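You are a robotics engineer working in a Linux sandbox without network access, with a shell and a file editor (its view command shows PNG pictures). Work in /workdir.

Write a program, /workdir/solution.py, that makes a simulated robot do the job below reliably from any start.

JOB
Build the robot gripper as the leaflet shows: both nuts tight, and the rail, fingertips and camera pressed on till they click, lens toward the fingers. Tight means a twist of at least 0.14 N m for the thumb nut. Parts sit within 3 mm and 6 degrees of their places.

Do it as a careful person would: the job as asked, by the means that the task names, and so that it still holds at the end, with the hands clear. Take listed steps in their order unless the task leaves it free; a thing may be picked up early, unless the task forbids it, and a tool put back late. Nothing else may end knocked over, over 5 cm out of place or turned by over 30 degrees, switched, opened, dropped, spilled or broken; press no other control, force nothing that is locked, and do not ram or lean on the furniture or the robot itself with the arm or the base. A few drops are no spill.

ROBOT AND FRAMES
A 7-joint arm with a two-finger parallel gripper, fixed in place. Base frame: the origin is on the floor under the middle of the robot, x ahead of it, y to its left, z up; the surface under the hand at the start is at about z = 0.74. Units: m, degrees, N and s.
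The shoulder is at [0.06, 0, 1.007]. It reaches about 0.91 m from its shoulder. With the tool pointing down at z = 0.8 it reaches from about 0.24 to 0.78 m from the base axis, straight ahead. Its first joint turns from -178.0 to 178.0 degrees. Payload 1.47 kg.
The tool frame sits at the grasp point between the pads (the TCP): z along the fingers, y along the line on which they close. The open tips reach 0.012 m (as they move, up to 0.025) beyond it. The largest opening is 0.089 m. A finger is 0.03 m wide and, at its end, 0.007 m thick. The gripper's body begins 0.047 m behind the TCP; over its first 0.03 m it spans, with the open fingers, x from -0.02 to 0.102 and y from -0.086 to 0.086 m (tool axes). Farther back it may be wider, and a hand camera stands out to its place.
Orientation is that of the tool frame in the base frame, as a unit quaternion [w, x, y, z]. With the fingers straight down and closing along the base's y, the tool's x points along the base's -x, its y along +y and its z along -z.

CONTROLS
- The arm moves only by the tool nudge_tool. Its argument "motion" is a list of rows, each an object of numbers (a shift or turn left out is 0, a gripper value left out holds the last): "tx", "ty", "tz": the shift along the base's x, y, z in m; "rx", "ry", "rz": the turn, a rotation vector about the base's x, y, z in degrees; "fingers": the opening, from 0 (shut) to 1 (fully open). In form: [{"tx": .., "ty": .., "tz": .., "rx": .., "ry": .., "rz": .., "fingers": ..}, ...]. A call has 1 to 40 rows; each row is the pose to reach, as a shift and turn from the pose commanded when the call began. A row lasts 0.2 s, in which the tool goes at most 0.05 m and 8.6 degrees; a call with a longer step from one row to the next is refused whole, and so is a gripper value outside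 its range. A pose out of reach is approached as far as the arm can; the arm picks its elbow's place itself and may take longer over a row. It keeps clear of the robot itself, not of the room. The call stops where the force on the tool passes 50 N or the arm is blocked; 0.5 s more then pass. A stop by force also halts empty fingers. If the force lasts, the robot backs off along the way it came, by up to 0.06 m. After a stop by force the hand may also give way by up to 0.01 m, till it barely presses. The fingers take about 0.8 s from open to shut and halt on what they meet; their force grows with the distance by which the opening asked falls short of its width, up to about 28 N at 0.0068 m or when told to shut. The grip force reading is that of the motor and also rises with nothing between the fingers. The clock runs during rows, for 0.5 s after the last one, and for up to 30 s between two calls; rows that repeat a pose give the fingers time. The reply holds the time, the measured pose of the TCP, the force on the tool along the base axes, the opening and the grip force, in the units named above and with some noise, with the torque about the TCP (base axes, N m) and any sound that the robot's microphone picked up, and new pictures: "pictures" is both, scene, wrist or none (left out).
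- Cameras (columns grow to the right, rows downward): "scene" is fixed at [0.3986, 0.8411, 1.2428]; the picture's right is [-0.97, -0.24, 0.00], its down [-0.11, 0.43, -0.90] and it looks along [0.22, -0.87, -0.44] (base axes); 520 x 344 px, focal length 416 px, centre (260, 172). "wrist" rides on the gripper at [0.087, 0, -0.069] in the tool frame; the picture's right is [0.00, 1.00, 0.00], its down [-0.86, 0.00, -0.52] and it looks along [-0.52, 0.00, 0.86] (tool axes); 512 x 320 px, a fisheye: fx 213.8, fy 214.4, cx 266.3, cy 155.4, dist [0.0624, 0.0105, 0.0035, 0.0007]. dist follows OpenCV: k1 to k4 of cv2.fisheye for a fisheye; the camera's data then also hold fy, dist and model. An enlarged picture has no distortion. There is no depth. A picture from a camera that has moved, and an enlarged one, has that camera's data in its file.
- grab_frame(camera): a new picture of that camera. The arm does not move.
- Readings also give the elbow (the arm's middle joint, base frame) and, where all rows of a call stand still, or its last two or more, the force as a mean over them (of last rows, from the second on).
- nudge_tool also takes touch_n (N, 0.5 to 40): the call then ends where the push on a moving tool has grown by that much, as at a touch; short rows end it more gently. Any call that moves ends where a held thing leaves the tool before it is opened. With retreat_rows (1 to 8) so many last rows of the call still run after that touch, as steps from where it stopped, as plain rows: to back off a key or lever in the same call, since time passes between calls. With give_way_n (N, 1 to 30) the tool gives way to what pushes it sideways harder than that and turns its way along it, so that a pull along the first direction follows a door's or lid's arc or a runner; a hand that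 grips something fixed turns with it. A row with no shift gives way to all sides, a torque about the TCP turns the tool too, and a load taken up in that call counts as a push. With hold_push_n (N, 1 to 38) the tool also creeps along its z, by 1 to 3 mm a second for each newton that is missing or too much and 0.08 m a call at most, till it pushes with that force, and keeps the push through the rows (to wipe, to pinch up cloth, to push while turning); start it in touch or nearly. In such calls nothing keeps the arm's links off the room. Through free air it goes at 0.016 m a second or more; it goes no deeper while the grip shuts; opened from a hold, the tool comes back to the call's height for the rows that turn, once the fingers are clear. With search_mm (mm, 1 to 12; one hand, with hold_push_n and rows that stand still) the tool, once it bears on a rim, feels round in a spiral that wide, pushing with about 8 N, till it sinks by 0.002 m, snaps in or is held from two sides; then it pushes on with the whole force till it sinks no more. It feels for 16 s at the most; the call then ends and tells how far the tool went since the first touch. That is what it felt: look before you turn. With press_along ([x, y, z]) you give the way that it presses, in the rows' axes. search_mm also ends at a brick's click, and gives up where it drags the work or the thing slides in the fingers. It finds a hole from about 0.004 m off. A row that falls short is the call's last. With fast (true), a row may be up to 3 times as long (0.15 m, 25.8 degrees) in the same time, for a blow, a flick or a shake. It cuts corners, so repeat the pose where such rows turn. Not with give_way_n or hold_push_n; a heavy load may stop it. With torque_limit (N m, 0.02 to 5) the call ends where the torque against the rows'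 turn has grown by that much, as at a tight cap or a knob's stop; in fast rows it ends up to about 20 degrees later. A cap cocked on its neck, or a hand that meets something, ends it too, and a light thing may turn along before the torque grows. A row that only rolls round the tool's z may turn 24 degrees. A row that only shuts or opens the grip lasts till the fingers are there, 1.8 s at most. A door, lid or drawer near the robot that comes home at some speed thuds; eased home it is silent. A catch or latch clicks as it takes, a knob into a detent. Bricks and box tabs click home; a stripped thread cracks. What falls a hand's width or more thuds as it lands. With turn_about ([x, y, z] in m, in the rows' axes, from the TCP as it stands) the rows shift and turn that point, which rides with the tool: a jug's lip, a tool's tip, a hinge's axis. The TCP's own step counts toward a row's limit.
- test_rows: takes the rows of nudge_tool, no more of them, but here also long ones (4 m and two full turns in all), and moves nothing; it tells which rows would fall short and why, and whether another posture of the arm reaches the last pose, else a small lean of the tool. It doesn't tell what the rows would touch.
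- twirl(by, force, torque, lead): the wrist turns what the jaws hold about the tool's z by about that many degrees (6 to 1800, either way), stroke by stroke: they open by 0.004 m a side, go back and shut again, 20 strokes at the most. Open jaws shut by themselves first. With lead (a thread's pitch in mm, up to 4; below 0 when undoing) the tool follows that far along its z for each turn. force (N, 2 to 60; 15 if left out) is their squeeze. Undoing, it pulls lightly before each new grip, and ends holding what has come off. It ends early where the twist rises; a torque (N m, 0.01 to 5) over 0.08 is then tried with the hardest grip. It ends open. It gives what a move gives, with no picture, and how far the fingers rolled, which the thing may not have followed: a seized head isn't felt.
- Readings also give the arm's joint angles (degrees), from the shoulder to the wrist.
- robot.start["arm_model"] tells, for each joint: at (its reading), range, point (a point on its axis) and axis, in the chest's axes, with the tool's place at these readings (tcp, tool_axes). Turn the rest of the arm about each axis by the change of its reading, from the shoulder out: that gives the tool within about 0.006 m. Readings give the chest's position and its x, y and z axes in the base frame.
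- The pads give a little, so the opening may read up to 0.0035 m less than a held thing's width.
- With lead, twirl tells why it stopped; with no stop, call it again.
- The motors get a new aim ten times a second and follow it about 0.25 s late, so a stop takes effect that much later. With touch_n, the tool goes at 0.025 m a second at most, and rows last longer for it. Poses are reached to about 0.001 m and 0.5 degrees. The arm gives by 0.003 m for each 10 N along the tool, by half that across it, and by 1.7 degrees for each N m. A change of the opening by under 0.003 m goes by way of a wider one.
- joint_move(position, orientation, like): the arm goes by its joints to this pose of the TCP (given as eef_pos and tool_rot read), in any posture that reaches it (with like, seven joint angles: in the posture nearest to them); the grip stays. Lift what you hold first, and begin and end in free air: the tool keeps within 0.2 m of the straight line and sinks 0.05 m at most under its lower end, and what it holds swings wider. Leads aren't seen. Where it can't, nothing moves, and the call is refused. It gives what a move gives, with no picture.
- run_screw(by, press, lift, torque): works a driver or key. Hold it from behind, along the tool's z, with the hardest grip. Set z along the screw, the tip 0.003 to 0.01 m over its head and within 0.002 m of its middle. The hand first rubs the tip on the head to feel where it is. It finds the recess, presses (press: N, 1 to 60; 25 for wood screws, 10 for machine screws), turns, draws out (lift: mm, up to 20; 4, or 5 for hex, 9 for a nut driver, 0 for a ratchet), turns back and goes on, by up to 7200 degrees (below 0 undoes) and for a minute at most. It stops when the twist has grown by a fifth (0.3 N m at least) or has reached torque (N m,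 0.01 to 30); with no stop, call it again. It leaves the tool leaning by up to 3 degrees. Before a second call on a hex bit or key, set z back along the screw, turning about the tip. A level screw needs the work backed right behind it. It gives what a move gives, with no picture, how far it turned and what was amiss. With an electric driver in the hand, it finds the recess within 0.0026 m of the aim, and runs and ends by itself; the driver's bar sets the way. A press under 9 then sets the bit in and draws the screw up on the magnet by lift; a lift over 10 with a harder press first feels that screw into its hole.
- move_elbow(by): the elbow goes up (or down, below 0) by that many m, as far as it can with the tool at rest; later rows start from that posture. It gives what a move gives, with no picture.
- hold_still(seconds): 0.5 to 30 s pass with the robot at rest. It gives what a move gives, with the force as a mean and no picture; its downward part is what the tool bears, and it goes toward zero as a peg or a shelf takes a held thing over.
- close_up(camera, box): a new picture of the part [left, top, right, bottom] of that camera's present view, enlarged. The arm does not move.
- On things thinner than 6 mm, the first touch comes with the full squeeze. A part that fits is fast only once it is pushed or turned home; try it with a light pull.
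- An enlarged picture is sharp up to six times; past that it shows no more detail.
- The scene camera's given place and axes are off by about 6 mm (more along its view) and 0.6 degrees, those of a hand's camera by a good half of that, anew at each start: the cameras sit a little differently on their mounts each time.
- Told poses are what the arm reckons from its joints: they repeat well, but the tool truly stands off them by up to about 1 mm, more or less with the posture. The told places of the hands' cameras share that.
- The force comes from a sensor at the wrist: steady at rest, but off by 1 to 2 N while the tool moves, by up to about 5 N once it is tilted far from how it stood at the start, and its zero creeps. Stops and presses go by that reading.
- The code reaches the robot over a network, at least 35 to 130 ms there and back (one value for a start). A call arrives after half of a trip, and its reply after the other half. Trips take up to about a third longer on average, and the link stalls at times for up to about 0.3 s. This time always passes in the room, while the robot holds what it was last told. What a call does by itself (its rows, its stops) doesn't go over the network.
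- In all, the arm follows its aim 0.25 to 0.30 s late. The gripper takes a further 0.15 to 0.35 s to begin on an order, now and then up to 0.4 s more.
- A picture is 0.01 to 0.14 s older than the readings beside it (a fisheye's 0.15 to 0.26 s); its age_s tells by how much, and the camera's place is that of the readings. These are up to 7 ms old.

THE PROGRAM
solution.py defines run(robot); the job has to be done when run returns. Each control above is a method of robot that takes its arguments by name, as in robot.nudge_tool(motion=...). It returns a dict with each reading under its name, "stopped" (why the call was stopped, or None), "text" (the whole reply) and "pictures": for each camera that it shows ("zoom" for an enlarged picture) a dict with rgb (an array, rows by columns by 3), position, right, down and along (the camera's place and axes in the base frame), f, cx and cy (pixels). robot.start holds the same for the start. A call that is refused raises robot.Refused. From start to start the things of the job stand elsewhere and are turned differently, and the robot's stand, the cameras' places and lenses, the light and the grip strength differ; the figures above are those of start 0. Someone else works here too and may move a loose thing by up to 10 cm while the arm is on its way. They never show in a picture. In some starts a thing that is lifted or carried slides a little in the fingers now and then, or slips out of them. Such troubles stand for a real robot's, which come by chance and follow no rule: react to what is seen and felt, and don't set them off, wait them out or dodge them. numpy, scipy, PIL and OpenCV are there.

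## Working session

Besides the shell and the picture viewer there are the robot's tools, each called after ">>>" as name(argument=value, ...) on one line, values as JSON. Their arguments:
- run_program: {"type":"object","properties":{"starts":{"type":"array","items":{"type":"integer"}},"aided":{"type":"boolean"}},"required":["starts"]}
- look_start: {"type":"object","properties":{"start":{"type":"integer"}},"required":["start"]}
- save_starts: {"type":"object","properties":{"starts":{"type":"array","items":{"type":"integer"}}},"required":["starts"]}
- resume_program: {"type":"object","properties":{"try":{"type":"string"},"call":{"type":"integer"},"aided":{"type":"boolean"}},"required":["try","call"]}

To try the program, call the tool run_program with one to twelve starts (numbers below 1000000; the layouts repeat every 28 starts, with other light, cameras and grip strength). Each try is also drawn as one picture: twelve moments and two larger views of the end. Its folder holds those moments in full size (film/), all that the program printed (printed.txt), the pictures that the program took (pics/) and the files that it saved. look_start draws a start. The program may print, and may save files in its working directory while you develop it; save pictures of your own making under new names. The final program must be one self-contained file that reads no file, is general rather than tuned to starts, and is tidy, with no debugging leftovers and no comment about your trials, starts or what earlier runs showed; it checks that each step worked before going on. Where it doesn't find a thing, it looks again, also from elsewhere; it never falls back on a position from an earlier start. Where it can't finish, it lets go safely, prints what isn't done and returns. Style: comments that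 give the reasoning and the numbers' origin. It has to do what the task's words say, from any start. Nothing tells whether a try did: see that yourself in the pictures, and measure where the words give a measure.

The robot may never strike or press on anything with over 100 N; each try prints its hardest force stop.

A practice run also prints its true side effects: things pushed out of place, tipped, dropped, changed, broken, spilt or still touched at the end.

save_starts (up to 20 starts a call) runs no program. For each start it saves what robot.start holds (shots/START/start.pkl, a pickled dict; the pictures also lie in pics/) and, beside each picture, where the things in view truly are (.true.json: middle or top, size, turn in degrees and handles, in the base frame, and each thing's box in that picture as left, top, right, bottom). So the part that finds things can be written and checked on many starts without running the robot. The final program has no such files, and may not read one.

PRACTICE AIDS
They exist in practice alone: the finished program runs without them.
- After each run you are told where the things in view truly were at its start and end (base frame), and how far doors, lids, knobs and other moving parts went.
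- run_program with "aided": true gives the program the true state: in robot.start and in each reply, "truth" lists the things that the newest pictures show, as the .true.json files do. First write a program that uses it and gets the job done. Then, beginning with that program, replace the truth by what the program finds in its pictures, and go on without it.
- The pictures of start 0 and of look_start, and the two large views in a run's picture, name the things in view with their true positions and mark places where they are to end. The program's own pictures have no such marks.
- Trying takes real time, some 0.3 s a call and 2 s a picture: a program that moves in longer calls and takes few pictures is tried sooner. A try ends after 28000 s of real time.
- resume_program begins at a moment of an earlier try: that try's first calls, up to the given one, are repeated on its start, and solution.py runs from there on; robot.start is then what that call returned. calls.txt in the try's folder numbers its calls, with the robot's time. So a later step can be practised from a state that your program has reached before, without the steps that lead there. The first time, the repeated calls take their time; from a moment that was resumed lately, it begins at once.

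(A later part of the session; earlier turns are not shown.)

```bash
cd /workdir && cat src/e_arm.py src/f_table.py dev/collect.py
```

```text
# ---------------------------------------------------------------------------
# The arm: reach, paths, and the calls that move it
# ---------------------------------------------------------------------------

SHOULDER = np.array([0.06, 0.0, 1.007])
DOWN = np.diag([1.0, -1.0, -1.0])
FULL_GAP = 0.089
# From the arm model: the wrist's bend lies 0.247 m behind the TCP and 0.076 m
# aside, and upper arm and forearm together span 0.649 m.
HAND_LENGTH, WRIST_OFFSET, ARM_SPAN = 0.247, 0.076, 0.649


def wrist_of(tools):
    """Where the wrist's bend stands for these tool poses, with its offset turned to the shoulder."""
    axis = tools[..., :3, 2]
    back = tools[..., :3, 3] - HAND_LENGTH * axis
    home = SHOULDER - back
    return back + WRIST_OFFSET * unit(home - (home * axis).sum(-1, keepdims=True) * axis)


def spare_reach(tools):
    """By how much the arm could stretch further; below zero the pose is out of reach."""
    return ARM_SPAN - np.linalg.norm(wrist_of(tools) - SHOULDER, axis=-1)


def polar(tools):
    """Tool poses as bearing, radius, height, lean outward, lean sideways and roll.

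    The bearing is about the first joint's angle and the roll about the last one's, negated,
    so a straight line in these numbers keeps both joints within their range.
    """
    x, y, z = np.moveaxis(tools[..., :3, 3] - SHOULDER * (1, 1, 0), -1, 0)
    bearing = np.arctan2(y, x)
    local = Rotation.from_rotvec(-bearing[..., None] * UP).as_matrix() @ tools[..., :3, :3]
    axis = local[..., 2]
    lean = unit(axis[..., :2]) * np.arccos(np.clip(-axis[..., 2:], -1, 1))
    level = Rotation.from_rotvec(np.stack([-lean[..., 1], lean[..., 0], 0 * x], -1)).as_matrix() @ local
    roll = np.arctan2(level[..., 1, 0], level[..., 0, 0])
    return np.stack([np.degrees(bearing), np.hypot(x, y), z,
                     *np.moveaxis(np.degrees(lean), -1, 0), np.degrees(roll)], -1)


def from_polar(numbers):
    bearing, radius, height, outward, sideways, roll = numbers
    lean = Rotation.from_rotvec([sideways, -outward, 0], degrees=True).as_matrix()
    spin = turn('z', bearing)
    return pose(spin @ lean @ turn('z', roll) @ DOWN, spin @ (radius, 0, height) + SHOULDER * (1, 1, 0))


def between(A, B, share):
    step = np.r_[B[:3, 3] - A[:3, 3], rotvec(B[:3, :3] @ A[:3, :3].T)]
    return twisted(A, step * share, A[:3, 3])


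def paced(path, pace):
    """Poses along a path, one for each row, with a soft start and stop; pace 1 is 0.047 m or 8 degrees a row."""
    lengths = [max(np.linalg.norm(B[:3, 3] - A[:3, 3]) / 0.047, angle_between(A, B) / 8.0, 1e-6)
               for A, B in zip(path, path[1:])]
    marks = np.r_[0, np.cumsum(lengths)]
    for count in itertools.count(1):
        k = np.arange(count)
        steps = np.minimum(pace, np.minimum(0.35 * (k + 1), 0.1 + 0.35 * k[::-1]))
        if steps.sum() >= marks[-1]:
            break
    places = np.interp(np.cumsum(steps) / steps.sum() * marks[-1], marks, np.arange(len(path)))
    legs = np.minimum(places.astype(int), len(path) - 2)
    return [between(path[k], path[k + 1], at - k) for k, at in zip(legs, places)]


def fisheye_pixels(picture, local):
    """Pixels of the hand camera's full picture for points in its own frame."""
    aside = np.linalg.norm(local[..., :2], axis=-1, keepdims=True) + 1e-9
    angle = np.arctan2(aside, local[..., 2:])
    bent = angle * (1 + sum(k * angle ** (2 * n + 2) for n, k in enumerate(picture['dist'])))
    return local[..., :2] / aside * bent * (picture['f'], picture['fy']) + (picture['cx'], picture['cy'])


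class Arm:
    """The robot's controls, in terms of tool poses."""

    def __init__(self, robot):
        self.robot, self.lens = robot, robot.start['pictures']['wrist']
        self.mount = NOMINAL_MOUNT
        # The pictures' poses and the pose readings differ by a steady fraction of a
        # millimetre. All poses here are in the pictures' terms.
        self.bias = told_tool(self.lens)[:3, 3] - robot.start['eef_pos']
        self.note(robot.start)

    def note(self, reply):
        w, x, y, z = reply['tool_rot']
        self.reply = reply
        self.tool = pose(Rotation.from_quat([x, y, z, w]).as_matrix(), self.bias + reply['eef_pos'])
        self.gap = reply['finger_gap']
        return reply

    def numbers(self):
        """The present pose in polar numbers, with the roll unwrapped to suit the last joint."""
        numbers = polar(self.tool)
        numbers[5] -= 360 * round((numbers[5] + self.reply['joint angles'][6]) / 360)
        return numbers

    def rows(self, poses, gap=None):
        rows = []
        for T in poses:
            values = np.r_[T[:3, 3] - self.tool[:3, 3], np.degrees(rotvec(T[:3, :3] @ self.tool[:3, :3].T))]
            rows.append(dict(zip(('tx', 'ty', 'tz', 'rx', 'ry', 'rz'), map(float, values))))
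            if gap is not None:
                rows[-1]['fingers'] = float(np.clip(gap / FULL_GAP, 0, 1))
        return rows

    def nudge(self, poses, gap=None, **options):
        return self.note(self.robot.nudge_tool(motion=self.rows(poses, gap), **options))

    def follow(self, path, gap=None, pace=1.0):
        """Go along a path from the present pose. True if nothing stopped the arm."""
        poses = paced([self.tool, *path], pace)
        for k in range(0, len(poses), 38):
            if self.nudge(poses[k:k + 38], gap)['stopped']:
                return False
        return True

    def sweep(self, start, end):
        """Poses on the straight line between two sets of polar numbers."""
        count = 1 + int(np.abs((end - start) / (4, 0.03, 0.03, 6, 6, 8)).max())
        return [from_polar(start + (end - start) * k / count) for k in range(1, count + 1)]

    def look(self, points, least=86):
        """An enlarged picture that holds these points. 86 px is the box that is enlarged six times."""
        pixels = fisheye_pixels(self.lens, apply(inverse(self.tool @ self.mount), points))
        height, width = self.lens['rgb'].shape[:2]
        low, high = np.clip([pixels.min(0), pixels.max(0)], 0, (width, height))
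        half = min(max(least, *(high - low)), height) / 2
        x, y = np.clip((low + high) / 2, half, (width - half, height - half))
        return self.zoom([x - half, y - half, x + half, y + half])

    def zoom(self, box):
        picture = self.robot.close_up(camera='wrist', box=[int(round(v)) for v in box])['pictures']['zoom']
        view = View(picture, self.mount)
        self.tool = view.tool
        return view


# ---------------------------------------------------------------------------
# The table's outline
# ---------------------------------------------------------------------------

TABLE_Z = 0.74


def hue(log):
    """Two numbers for the colour of log RGB values, free of brightness: red and blue against green."""
    return log[..., ::2] - log[..., 1:2]


def commonest(hues):
    """The densest spot among the hues, found by shifting a shrinking window."""
    middle = np.median(hues, 0)
    for width in (0.2, 0.1, 0.06, 0.04, 0.04):
        weight = np.exp(-((hues - middle) ** 2).sum(1) / (2 * width ** 2)) + 1e-12
        middle = weight @ hues / weight.sum()
    return middle


def table_outline(pictures):
    """The table's corners, from where both start pictures show its colour on the table's plane."""
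    cell = 0.01
    x, y = np.meshgrid(np.arange(-0.1, 1.3, cell), np.arange(-1.2, 1.2, cell), indexing='ij')
    plane = np.stack([x, y, np.full_like(x, TABLE_Z)], -1)
    ahead = (x > 0.3) & (np.hypot(x, y) < 0.7)
    table = np.zeros(x.shape, np.uint8)
    for picture in pictures.values():
        local = (plane - picture['position']) @ np.c_[picture['right'], picture['down'], picture['along']]
        if 'dist' in picture:
            pixels = fisheye_pixels(picture, local)
        else:
            pixels = local[..., :2] / np.maximum(local[..., 2:], 0.01) * picture['f'] + (picture['cx'], picture['cy'])
        rgb = lookup(cv2.GaussianBlur(picture['rgb'].astype(np.float32), (0, 0), 1), pixels)
        shown = ((pixels > 0) & (pixels < picture['rgb'].shape[1::-1])).all(-1) & (rgb.mean(-1) > 35)
        hues = hue(np.log(rgb + 12))
        # The table is green, so it is among the greener half of what lies ahead.
        near = hues[shown & ahead]
        own = commonest(near[near.sum(1) <= np.median(near.sum(1))])
        table |= cv2.morphologyEx((shown & (np.linalg.norm(hues - own, axis=-1) < 0.07)).astype(np.uint8),
                                  cv2.MORPH_OPEN, np.ones((5, 5)))
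    count, labels = cv2.connectedComponents(table)
    largest = 1 + np.bincount(labels.ravel(), minlength=count)[1:].argmax()
    return cv2.boxPoints(cv2.minAreaRect(plane[labels == largest][:, :2].astype(np.float32))).astype(float)


class Table:
    """The work surface. Walls may stand at any of its edges but the robot's."""

    def __init__(self, pictures):
        self.corners = table_outline(pictures)
        self.middle = self.corners.mean(0)
        mids = (self.corners + np.roll(self.corners, -1, 0)) / 2
        self.normals = unit(mids - self.middle)
        self.offsets = (self.normals * mids).sum(1)
        self.walled = self.normals @ SHOULDER[:2] < self.offsets

    def inside(self, points, walls_only=False):
        """How far within the table's edges the points lie."""
        depth = self.offsets - np.asarray(points)[..., :2] @ self.normals.T
        return (depth[..., self.walled] if walls_only else depth).min(-1)

    def pulled_in(self, point, margin):
        for normal, offset in zip(self.normals, self.offsets):
            point = point - normal * max(0, point @ normal - offset + margin)
        return point

    def stations(self, spacing=0.29):
        """Points over the table, row by row, from which pictures cover all that the arm can reach."""
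        front = self.normals[np.argmax(self.normals @ SHOULDER[:2] - self.offsets)]
        along = np.array([-front[1], front[0]])
        span = (self.corners - self.middle) @ along
        marks = np.linspace(span.min() + 0.17, span.max() - 0.17, max(2, math.ceil((np.ptp(span) - 0.34) / spacing) + 1))
        edge = ((self.corners - self.middle) @ front).max()
        points = []
        for row, depth in enumerate((0.53, 0.21)):
            for mark in marks[::-1] if row else marks:
                point = self.middle + along * mark + front * (edge - depth)
                offset = point - SHOULDER[:2]
                if np.linalg.norm(offset) < 0.97:
                    points.append(SHOULDER[:2] + unit(offset) * np.clip(np.linalg.norm(offset), 0.38, 0.73))
        return points

import pickle
def run(robot):
    arm=Arm(robot); table=Table(robot.start['pictures']); log=[]
    cu=robot.close_up
    def close_up(**k):
        r=cu(**k); log.append(dict(tag=tag,pic=r['pictures']['zoom'],gap=arm.gap)); return r
    class P:
        def __getattr__(s,n): return close_up if n=='close_up' else getattr(robot,n)
    arm.robot=P()
    truth={}
    for k,p in enumerate(table.stations()):
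        o=p-SHOULDER[:2]; goal=np.array([heading(o),np.linalg.norm(o)-0.061,0.978,18,0,0])
        path=arm.sweep(arm.numbers(),goal)
        ok=arm.follow(path+path[-1:]); print(k,ok,arm.reply['t'],((arm.tool[:3,3]-path[-1][:3,3])/MM).round(1),round(angle_between(arm.tool,path[-1]),2),arm.reply['joint angles'])
        t0=arm.tool.copy(); tag='survey'; arm.zoom([166,10,366,210]); print('   ',((arm.tool[:3,3]-t0[:3,3])/MM).round(1))
        if k==0:
            tag='fingers'; arm.zoom([126,165,246,285]); arm.zoom([286,165,406,285])
    goal=from_polar([heading(table.middle-SHOULDER[:2]),0.5,0.92,0,0,0])
    arm.follow([goal])
    for k in range(6):
        print('err',((arm.tool[:3,3]-goal[:3,3])/MM).round(1),np.degrees(rotvec(arm.tool[:3,:3]@goal[:3,:3].T)).round(2),arm.reply['t'])
        if k<4: arm.nudge([goal])
        else: arm.note(robot.hold_still(seconds=0.5))
    pickle.dump(log,open('log.pkl','wb'))
```

```bash
cd /workdir && cat dev/shapes.py dev/ba.py
```

```text
# parametric shapes for measuring
def sh_foot(d):
    return [Prism(rect(d['w'],d['d'],d['r']),0,d['h'],'grey')]+[Prism(disc(d['sd'],(s*d['sx'],0)),d['h'],d['sh'],'steel') for s in(1,-1)]
def sh_housing(d):
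    return [Prism(rect(d['L'],d['ew'],d['ew']/2,steps=6),0,d['eh'],'blue'),Prism(rect(d['w'],d['d'],d['r']),0,d['h'],'blue'),
      Prism(rect(d['bw'],d['by']-10,1,(0,(d['by']+10)/2)),0,d['bh'],'blue'),
      Prism(rect(d['pw'],d['pd']),d['pz'],d['h']),Prism(rect(d['sw'],d['sd'],0,(0,d['sy'])),d['sz'],d['bh'])]+[Prism(disc(d['hd'],(s*d['hx'],0)),0,d['eh']) for s in(1,-1)]
def sh_nut(d):
    return [Prism(disc(d['D'],steps=6),d['z0'],d['h'],'brass'),Prism(disc(d['D2'],steps=6),0,d['z0'],'brass'),Prism(disc(d['hd']),0,d['h'])]
def sh_motor(d):
    return [Prism(rect(d['w'],d['d']),0,d['h'],'black'),Prism(rect(d['sw'],d['sd']),d['h'],d['sh'],'brass')]
def sh_rail(d):
    return [Prism(rect(d['L'],d['W'],d['r']),0,d['h'],'steel')]+[Prism(rect(d['L']/2-d['x0'],d['W'],d['r2'],(s*(d['L']/2+d['x0'])/2,0)),d['h'],d['H'],'steel') for s in (1,-1)]+[
      Prism(rect(d['cL'],d['cW']),d['h'],d['H']),Prism(rect(d['pw'],d['pd']),0,d['h'])]
def sh_crank(d):
    return [Prism(rect(d['w'],d['L'],d['w']/2,steps=5),0,d['h'],'red'),Prism(rect(d['pw'],d['pd']),0,d['h'])]+[Prism(disc(d['D'],(0,s*d['y'])),d['h'],d['H'],'steel') for s in(1,-1)]
def sh_slider(d):
    return [Prism(rect(d['L'],d['W'],d['r']),0,d['h'],'white'),Prism(rect(d['bw'],d['W'],d['r'],(d['L']/2-d['bw']/2,0)),d['h'],d['H'],'white'),
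      Prism(rect(d['pw'],d['pd'],0,(d['px'],0)),d['pz'],d['H']),Prism(disc(d['D'],(d['x'],d['y'])),d['h'],d['ph'],'steel')]
def sh_link(d):
    return [Prism(rect(d['L'],d['w'],d['w']/2,steps=5),0,d['h'],'yellow')]+[Prism(disc(d['D'],(s*d['x'],0)),0,d['h']) for s in(1,-1)]
def sh_finger(d):
    return [Prism([(d['xa'],d['z0']),(d['xb'],d['z0']),(d['xc'],d['zc']),(d['xd'],d['z1']),(d['xe'],d['z1']),(d['xf'],d['zf'])],-d['t']/2,d['t']/2,'orange','y'),
      Prism(rect(d['pw'],d['pd']),0,d['z0'],'orange'),Prism(rect(d['tw'],d['td'],0,(d['tx'],0)),d['z1'],d['H'],'orange')]
def sh_fingertip(d):
    return [Prism(rect(d['w'],d['d'],d['r']),0,d['h'],'black')]
def sh_post(d):
    a=d['d']/2
    return [Prism(rect(d['w'],d['d']),0,d['z0'],'green'),Prism([(-a,d['z0']),(a,d['z0']),(d['y']+d['d2']/2,d['z1']),(d['y']-d['d2']/2,d['z1'])],-d['w']/2,d['w']/2,'green','x'),
      Prism(rect(d['tw'],d['td'],0,(0,d['ty'])),d['z1'],d['H'],'green')]
def sh_camera(d):
    return [Prism(rect(d['w'],d['d'],d['r']),0,d['h'],'grey'),Prism(disc(d['D'],(0,d['z'])),-d['y'],-d['d']/2,'black','y')]
DIM=dict(
 foot=dict(w=170,d=110,r=10,h=14,sd=6,sx=62,sh=29),
 housing=dict(L=150,ew=26,eh=6,w=46,d=50,r=3,h=36,bw=26,by=53,bh=26,pw=29,pd=35,pz=6,sw=17,sd=15,sy=41,sz=6,hd=7,hx=62),
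 nut=dict(D=21.4,D2=16,z0=3,h=14,hd=6.4),
 motor=dict(w=27.6,d=33.6,h=40,sw=6,sd=10,sh=53),
 rail=dict(L=184,W=47,r=4,r2=2,h=10,H=16,x0=30,cL=170,cW=31,pw=29,pd=35),
 crank=dict(w=18,L=54,h=10,pw=7,pd=11,D=5,y=18,H=20.5),
 slider=dict(L=48,W=30,r=2,h=10,bw=27,H=28,pw=15,pd=19,px=10.5,pz=10,D=5,x=-15,y=8,ph=20),
 link=dict(L=59,w=13,h=8,D=6.2,x=23),
 finger=dict(xa=-11,xb=11,xc=12,zc=38,xd=-3,xe=-21,xf=-21,zf=58,z0=18,z1=68,t=20,pw=15,pd=18,tw=8,td=12,tx=-12,H=84),
 fingertip=dict(w=18,d=24,r=2,h=32),
 post=dict(w=16,d=12,d2=12,z0=46,z1=82,y=14,ty=14,tw=10,td=8,H=94),
 camera=dict(w=42,d=24,r=4,h=30,D=16,z=17,y=18))
import pickle,sys,time
exec(open('/workdir/src/a_geom.py').read()+open('/workdir/src/c_view.py').read()+open('/workdir/dev/shapes.py').read())
np.set_printoptions(precision=2,suppress=True,linewidth=200)
L=pickle.load(open('/workdir/runs/007_start13/log.pkl','rb'))
DIM['finger'].update(xc=11,zc=40,xd=-4,xe=-22,xf=-22,zf=58,z1=66,tx=-13,pw=14.5)
DIM['housing'].update(w=50,d=47,bw=26,by=54.5,bh=24,sw=17,sd=13,sy=44)
DIM['slider'].update(bw=28,px=10,pd=21,x=-17)
def allpts(prisms,counts=None):
    out=[];cs=[];k=0
    for p in prisms:
        for (a,b,_,_),_ in p.edges():
            c=max(1,round(np.linalg.norm(b-a)/(1.0*MM))) if counts is None else counts[k]; k+=1; cs.append(c)
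            out.append(a+(b-a)*((np.arange(c)+.5)/c)[:,None])
    return np.vstack(out),cs
names=list(DIM); V=[View(l['pic'],NOMINAL_MOUNT) for l in L]; vn=[l['name'].split()[-1] for l in L]
tool0=[v.tool.copy() for v in V]
P={}
for n in names:
    t=L[vn.index(n)]['t']; S=Solid(globals()['sh_'+n](DIM[n]))
    R=turn('z',t['yaw'])@(turn('x',90) if n=='finger' else np.eye(3))
    P[n]=pose(R,np.array(t['centre'])-R@S.centre)
    P[n][2,3]=t['foot_top_z'][0]+(0.01 if n=='finger' else 0)
M=NOMINAL_MOUNT@pose(None,(0,0,0)); dv=np.zeros((len(V),3))
# offsets seen in the rectified top views
M=NOMINAL_MOUNT@pose(None,np.array(eval(sys.argv[1]))*MM)
D0={n:dict(DIM[n]) for n in names}
for it,(reach,dims) in enumerate([(5,0),(4,0),(3,0),(2.5,0),(2.5,1),(2,1),(2,1),(1.5,1),(1.2,1),(1,1),(.8,1),(.7,1),(.6,1),(.6,1),(.6,1),(.6,1),(.5,1),(.5,1),(.5,1)]):
    col={};k=6
    for n in names: col[n]=k;k+=4+len(DIM[n])
    cv=k;k+=3*len(V)
    H=np.zeros((k,k));g=np.zeros(k);res={}
    for n in names:
        f=globals()['sh_'+n];S=Solid(f(DIM[n]),1.0);p0,cs=allpts(S.prisms);dp=[]
        for key in DIM[n]:
            d=dict(DIM[n]);d[key]+=0.002;dp.append(((allpts(f(d),cs)[0]-p0)/0.002)[S.kept])
        dp=np.array(dp);T=P[n];res[n]=[]
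        for i,v in enumerate(V):
            if vn[i]!=n: continue
            v.tool=shifted(tool0[i],dv[i]);v.place(M)
            ix=seen_edges(v,S,T)
            X=apply(T,S.points[ix])
            if n=='post': ix=ix[X[:,2]>0.765];X=apply(T,S.points[ix])
            q,nr,w=match_edges(v,X,S.tangents[ix]@T[:3,:3].T,reach*MM)
            u=v.project(X);sc=v.f/np.linalg.norm(X-v.eye,axis=1)*MM
            r=((q-u)*nr).sum(1)/sc
            G=np.stack([((v.project(X+e*1e-5)-u)*nr).sum(1)/sc/1e-5 for e in np.eye(3)],1)
            J=np.zeros((len(X),k));Rc=v.camera[:3,:3]
            J[:,:3]=-G@Rc*MM;J[:,3:6]=-np.cross(X-v.eye,G)@Rc*np.pi/180
            c=col[n];J[:,c:c+3]=G*MM;J[:,c+3]=np.cross(X-T[:3,3],G)[:,2]*np.pi/180
            if dims: J[:,c+4:c+4+len(dp)]=np.einsum('kij,ij->ik',dp[:,ix]@T[:3,:3].T,G)
            J[:,cv+3*i:cv+3*i+3]=-G*MM
            w=w/(1+(r/(reach*.3))**2)**2/(0.1**2)*min(1,60/len(X))
            H+=J.T@(J*w[:,None]);g+=J.T@(w*r);res[n]+=list(np.abs(r))
        c=col[n];z0=0.75 if n=='finger' else 0.744 if n=='post' else 0.74
        H[c+2,c+2]+=1/2**2;g[c+2]+=(z0-T[2,3])/MM/2**2
        for j,key in enumerate(DIM[n]): H[c+4+j,c+4+j]+=1.;g[c+4+j]+=0.02*(D0[n][key]-DIM[n][key])
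    for n,key,val in (('motor','w',28),('motor','d',34),('foot','sx',62),('housing','hx',62),('link','x',23),('crank','y',18),('post','w',16)):
        j=col[n]+4+list(DIM[n]).index(key);H[j,j]+=1e4;g[j]+=1e4*(val-DIM[n][key])
    s=1/(.4 if dims else .2)**2
    for j in range(3*len(V)): H[cv+j,cv+j]+=s;g[cv+j]-=s*dv.flat[j]/MM
    x=np.linalg.solve(H+1e-3*np.eye(k),g)*(1.5 if it<8 else 1)
    M=M@pose(Rotation.from_rotvec(np.radians(x[3:6])).as_matrix(),x[:3]*MM);dv+=x[cv:].reshape(-1,3)*MM
    for n in names:
        c=col[n];P[n]=twisted(P[n],np.r_[x[c:c+3]*MM,0,0,np.radians(x[c+3])],P[n][:3,3])
        if dims:
            for j,key in enumerate(DIM[n]): DIM[n][key]+=x[c+4+j]
            d=DIM[n]
    E=inverse(NOMINAL_MOUNT)@M
    print(it,E[:3,3]/MM,np.degrees(rotvec(E[:3,:3])),dv.std(0)/MM,np.array([np.median(res[n]) for n in names]))
for n in names: print(n,{k:round(float(v),2) for k,v in DIM[n].items()},P[n][:3,3]/MM)
pickle.dump((DIM,P,M,dv),open('/workdir/dev/ba.pkl','wb'))
def overlay(i,crop=256):
    v=V[i];n=vn[i];S=Solid(globals()['sh_'+n](DIM[n]),1.0);im=(255*(L[i]['pic']['rgb'][:,:,::-1]/255.)**.7).astype(np.uint8).copy()
    for u in v.project(apply(P[n],S.points[seen_edges(v,S,P[n])])): cv2.circle(im,tuple((u*16).astype(int)),14,(0,0,255) if n not in('crank','finger') else (255,255,0),-1,cv2.LINE_AA,4)
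    return im
ix=[3,2,8,12,16,22,26,31,36,42,48,51,55,56,17,38]
cv2.imwrite('/tmp/a.png',np.vstack([np.hstack([overlay(i)[36:476,36:476] for i in ix[j:j+4]]) for j in range(0,16,4)]))
```

View /workdir/start0/pics/000_scene.png

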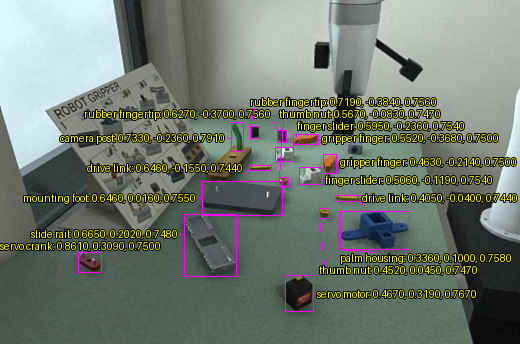

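```bash
cd /workdir && cat > /tmp/v.py <<'E'
import pickle,cv2,numpy as np,sys
for s in (13,1):
    L=pickle.load(open(f'runs/009_start{s}/log.pkl','rb'))
    ims=[l['pic']['rgb'][:,:,::-1] for l in L]
    while len(ims)%4: ims.append(np.zeros_like(ims[0]))
    cv2.imwrite(f'/tmp/s{s}.png',np.vstack([np.hstack(ims[j:j+4]) for j in range(0,len(ims),4)]))
    print([ (l['tag'],round(l['pic']['f'])) for l in L])
E
python /tmp/v.py
```

```text
[('survey', 448), ('fingers', 693), ('fingers', 694), ('survey', 448), ('survey', 448), ('survey', 448), ('survey', 448), ('survey', 448), ('survey', 448), ('survey', 448), ('survey', 448), ('survey', 448)]
[('survey', 448), ('fingers', 693), ('fingers', 694), ('survey', 448), ('survey', 448), ('survey', 448), ('survey', 448), ('survey', 448), ('survey', 448), ('survey', 448)]
```

View /tmp/s13.png

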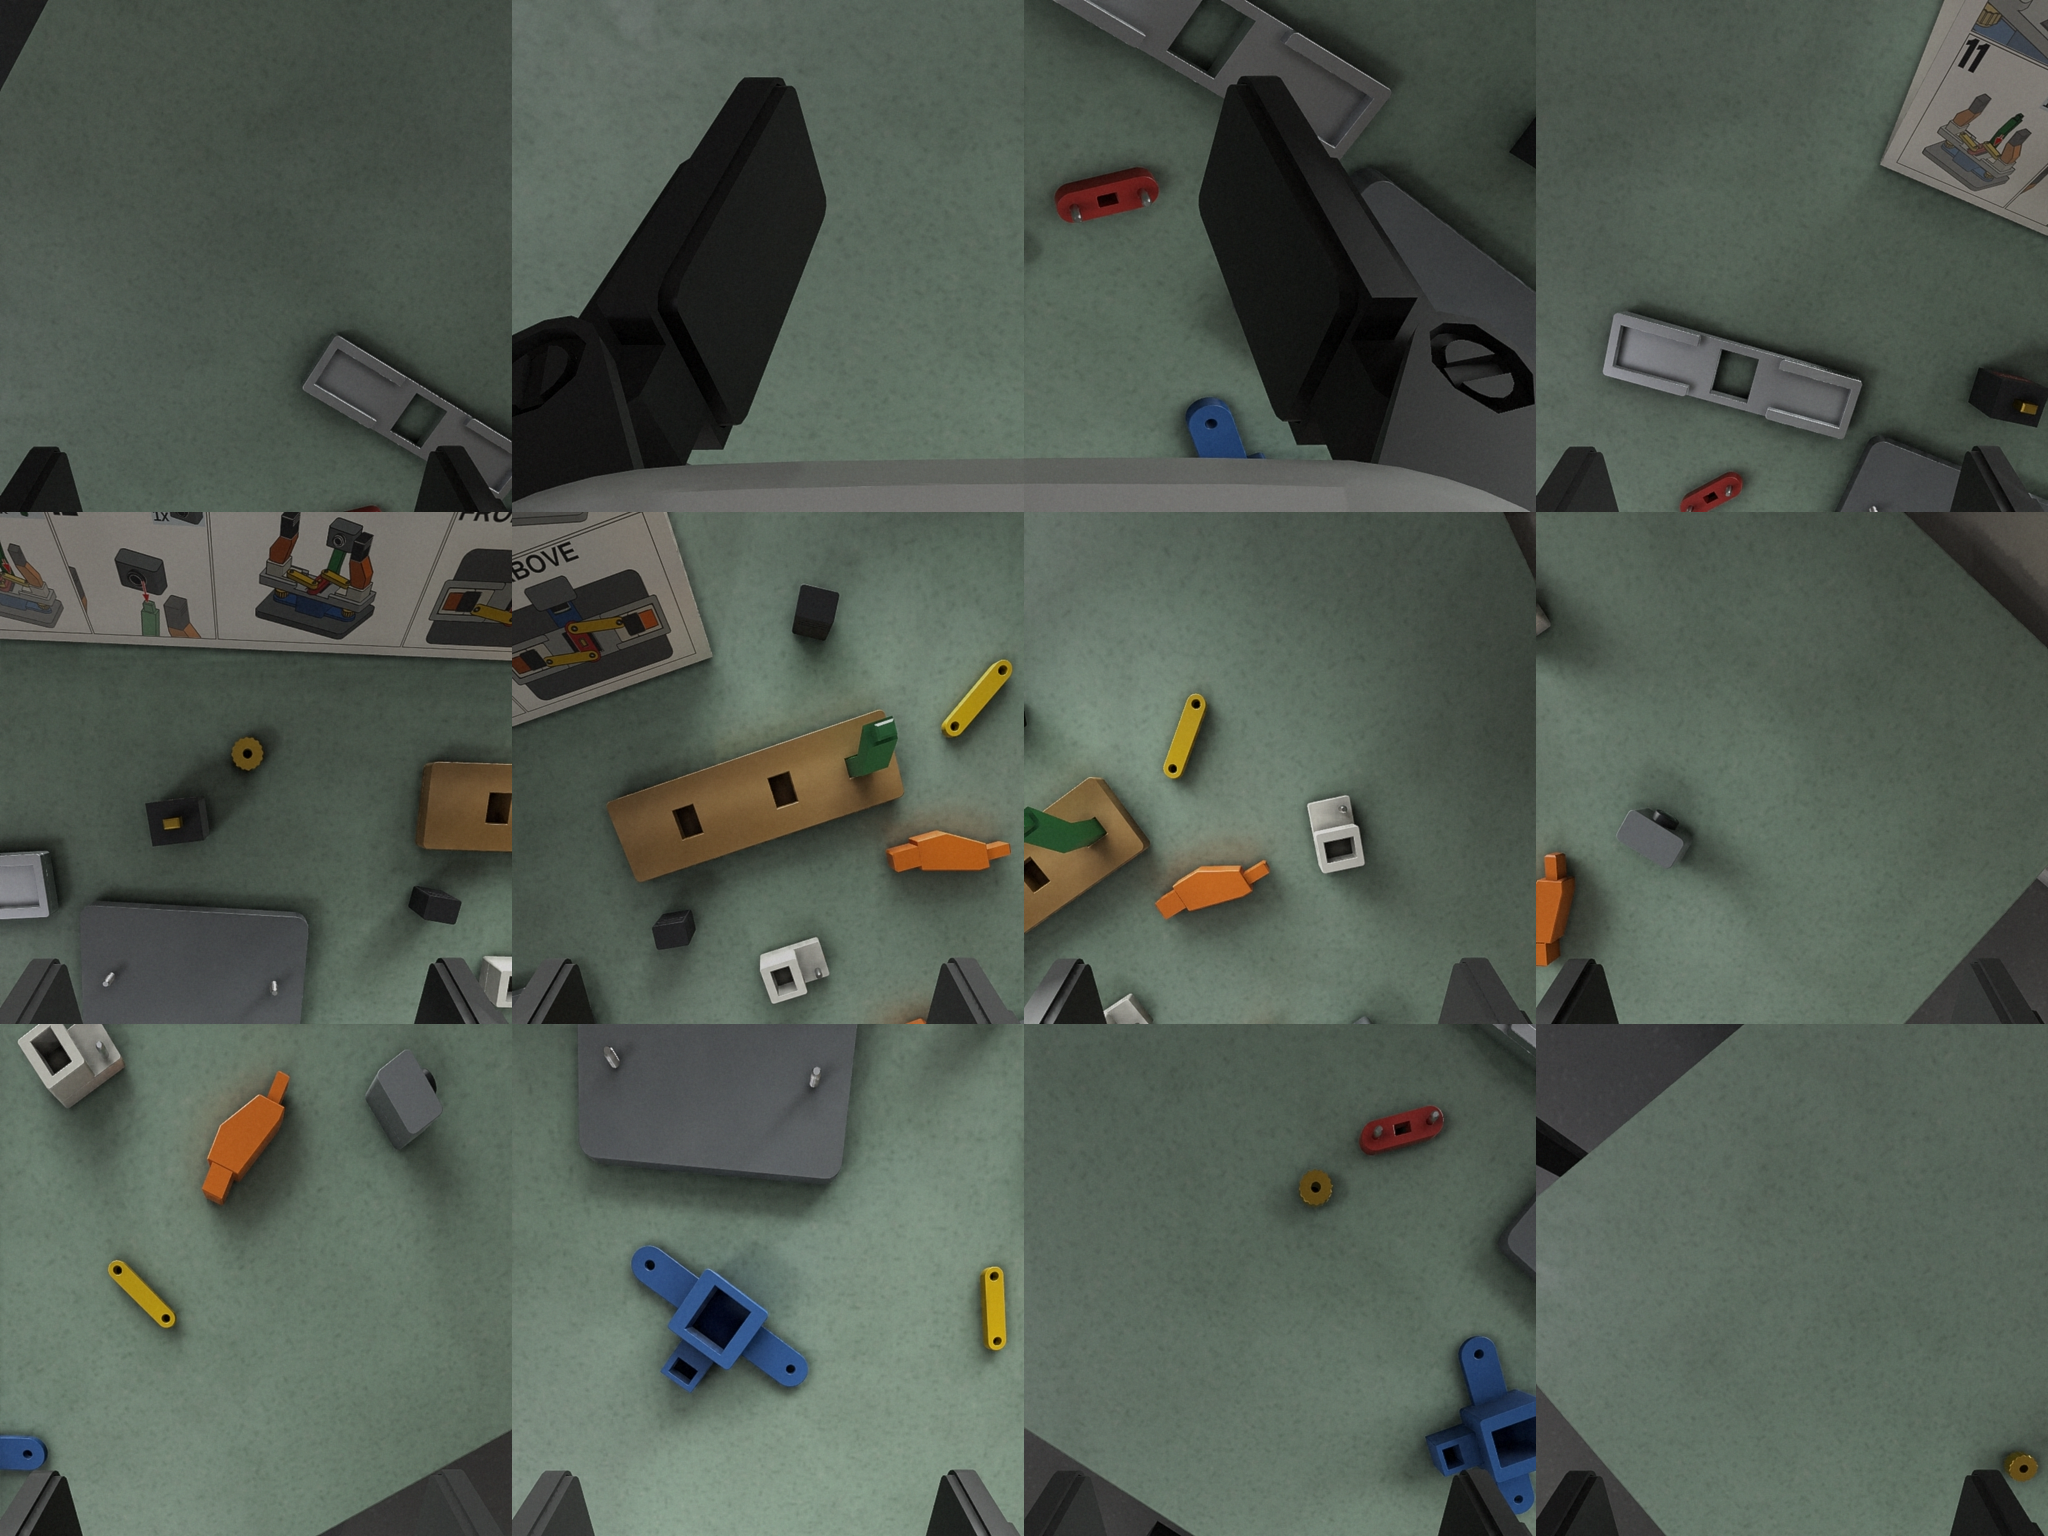

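View /tmp/s1.png

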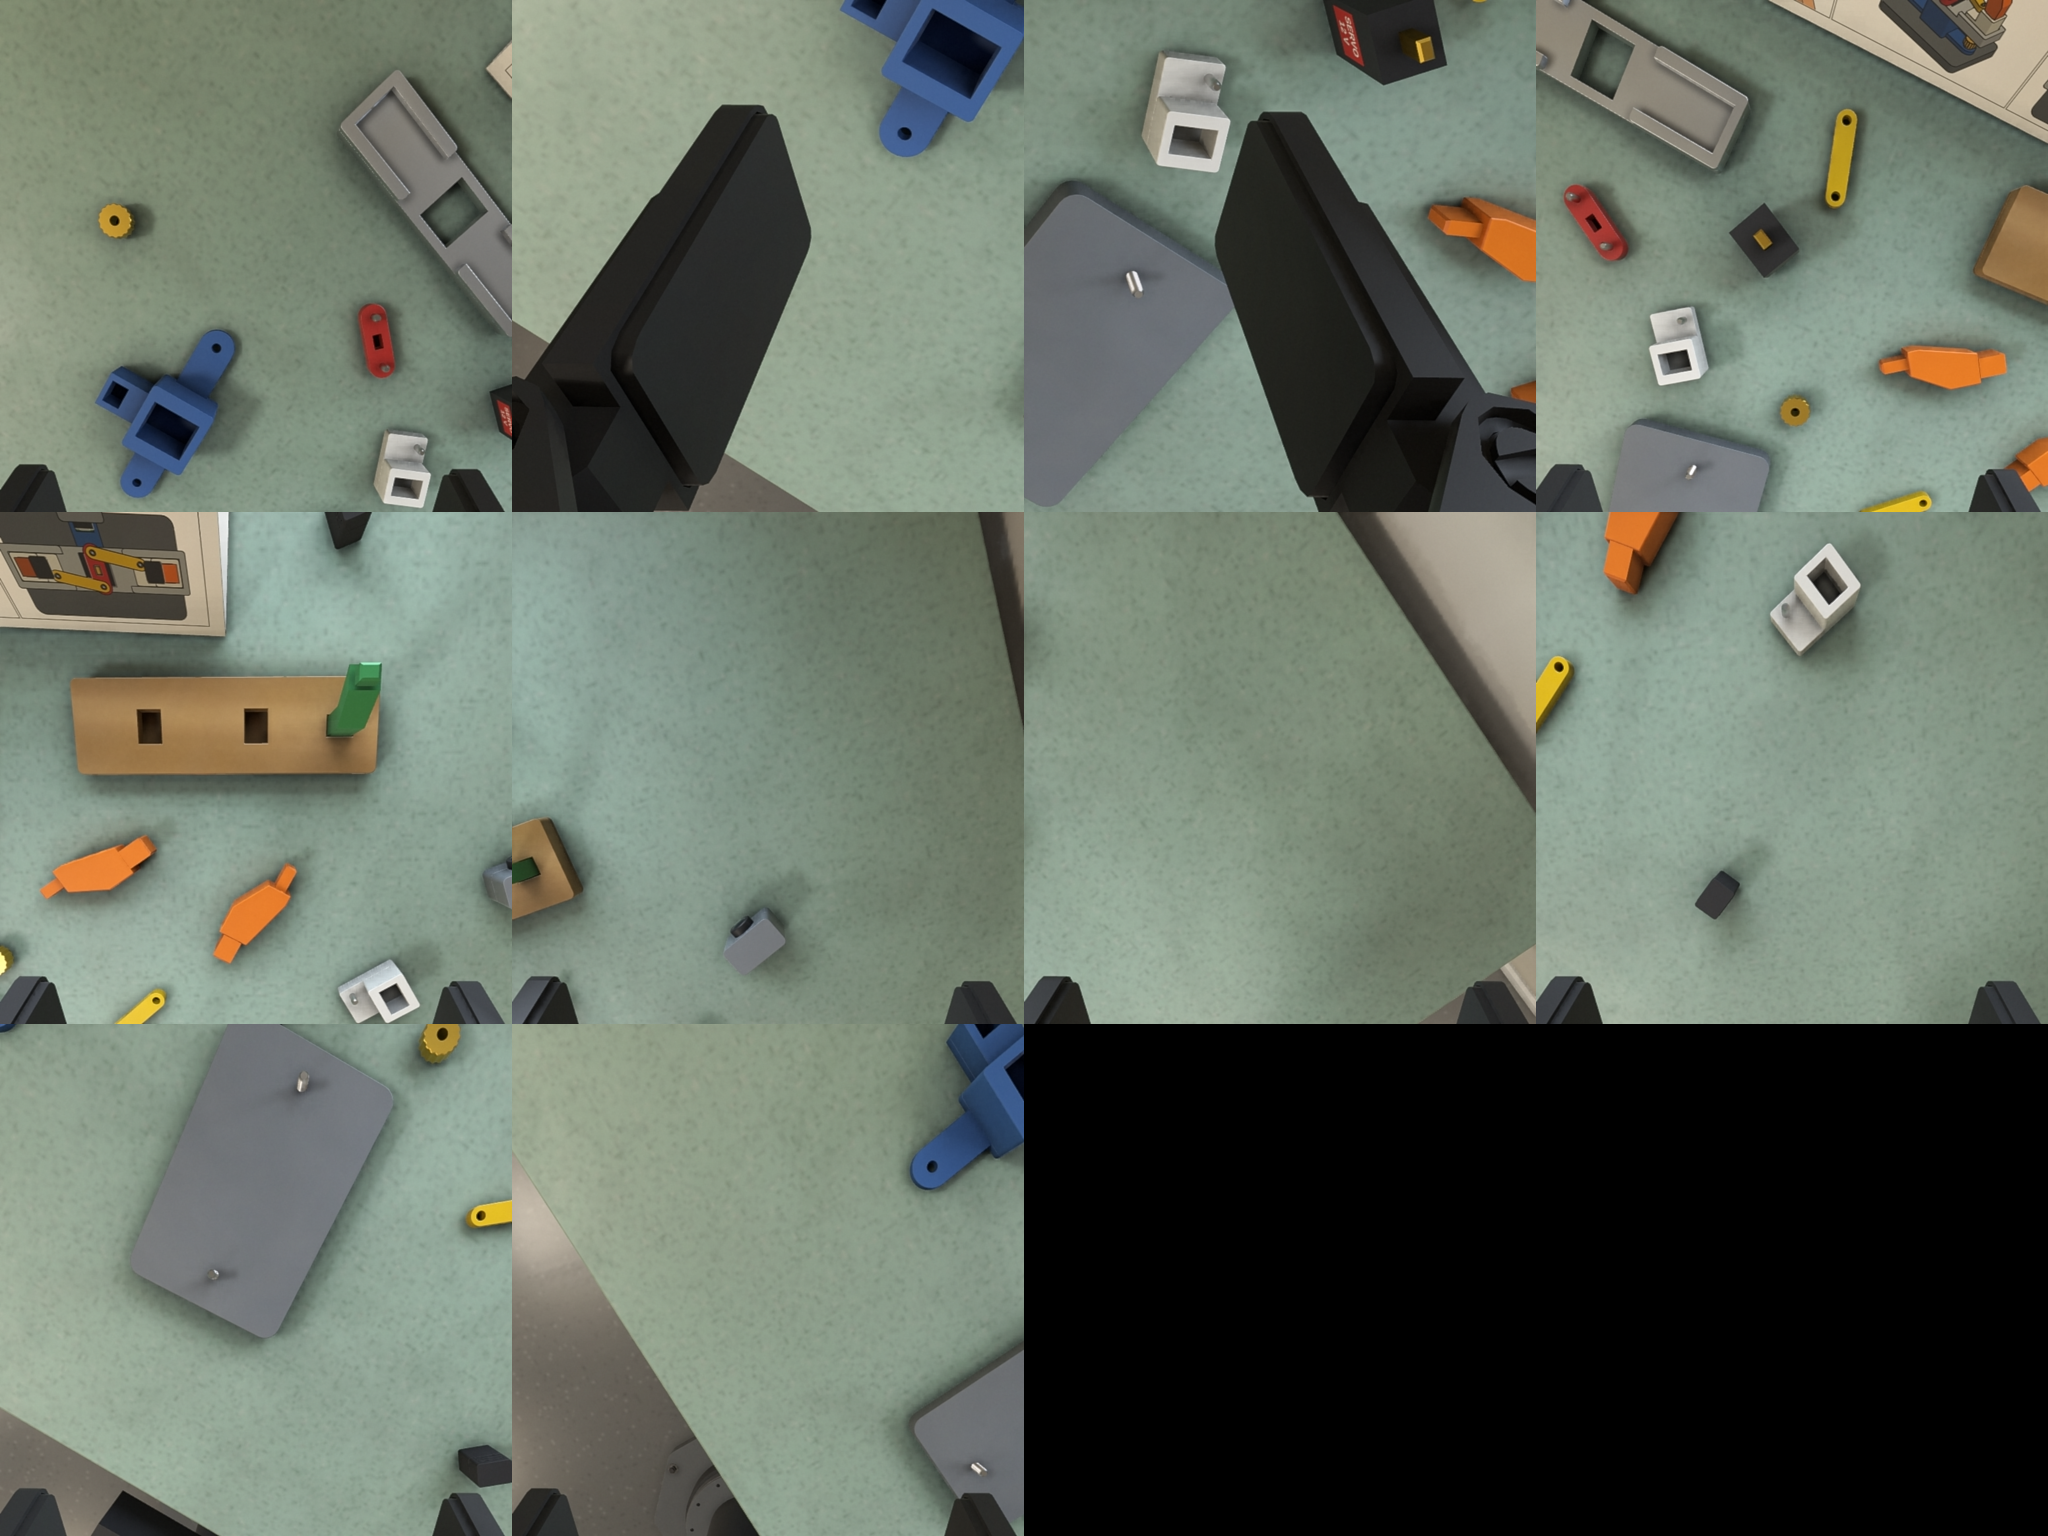

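```bash
cd /workdir && python -c "
import cv2
a=cv2.imread('dev/leafA.png');b=cv2.imread('dev/leafB.png');print(a.shape,b.shape)
cv2.imwrite('/tmp/lb.png',cv2.resize(b,None,fx=1500/b.shape[1],fy=1500/b.shape[1],interpolation=cv2.INTER_AREA))
"; cat shots/13/*.true.json 2>/dev/null | head -c 1500; ls shots/13 shots/13/pics; cat runs/009_start13/printed.txt; ls runs/009_start13
```

```text
(2000, 2600, 3) (2400, 3000, 3)
shots/13:
pics
start.pkl

shots/13/pics:
000_scene.json
000_scene.png
000_scene.true.json
000_wrist.json
000_wrist.png
000_wrist.true.json
0 True 4.8 [ 0.2  0.3 -0.3] 0.21 [40.1, 25.9, -5.1, 86.5, 2.9, 49.8, -1.4]
    [-0.6 -0.3  0.4]
1 True 7.2 [ 0.5 -0.5 -0.4] 0.1 [29.3, 21.0, -10.3, 94.0, 5.4, 47.3, -3.6]
    [-0.5  0.3  0.3]
2 True 9.6 [ 1.3 -0.  -0.3] 0.4 [20.8, 12.9, -20.8, 105.9, 7.2, 44.0, -5.3]
    [-0.8  0.1  0.4]
3 True 12.0 [-0.1  0.1 -0.3] 0.46 [6.1, 20.1, -27.3, 97.6, 12.2, 46.8, -7.6]
    [-0.6  0.2  0.4]
4 True 14.2 [ 0.8 -0.2 -0.6] 0.24 [-8.4, 29.7, -32.7, 85.6, 20.6, 52.1, -11.9]
    [-0.3  0.6  0.4]
5 True 16.7 [ 0.2 -0.2 -0.7] 0.26 [-7.3, -10.0, -43.6, 129.0, -11.0, 40.6, 8.3]
    [-0.5  0.3  0.4]
6 True 19.1 [ 1.  -0.6 -0.1] 0.34 [-6.7, -44.0, -22.8, 154.8, -22.7, 50.6, 17.5]
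    [-0.7  0.2  0.5]
7 True 21.3 [ 0.   0.1 -0.2] 0.36 [16.8, -47.6, -12.4, 158.5, -13.1, 50.6, 10.0]
    [-0.4  0.   0.5]
8 True 23.5 [ 0.5  0.4 -0.3] 0.28 [40.6, -35.7, -4.1, 152.6, -3.9, 44.9, 3.0]
    [-0.4 -0.1  0.5]
9 True 25.9 [ 0.  -0.7 -0.3] 0.37 [50.5, -1.3, 4.1, 122.4, 0.4, 41.1, -0.5]
    [ 0.  -0.1  0.1]
err [ 0.9 -0.2 -0.9] [ 0.35 -0.11  0.04] 29.2
err [-0.1 -0.   0.3] [-0.34 -0.01  0.15] 30.1
err [-0.3  0.4  0.1] [ 0.23 -0.22 -0.42] 31.0
err [0.  0.4 0.1] [-0.01  0.34  0.04] 31.8
err [ 0.5 -0.5  0.1] [-0.22 -0.35  0.15] 32.7
err [ 0.4 -0.5 -0. ] [-0.22 -0.35  0.15] 33.8
calls.txt
film
film.png
log.pkl
pics
printed.txt
solution.py
```

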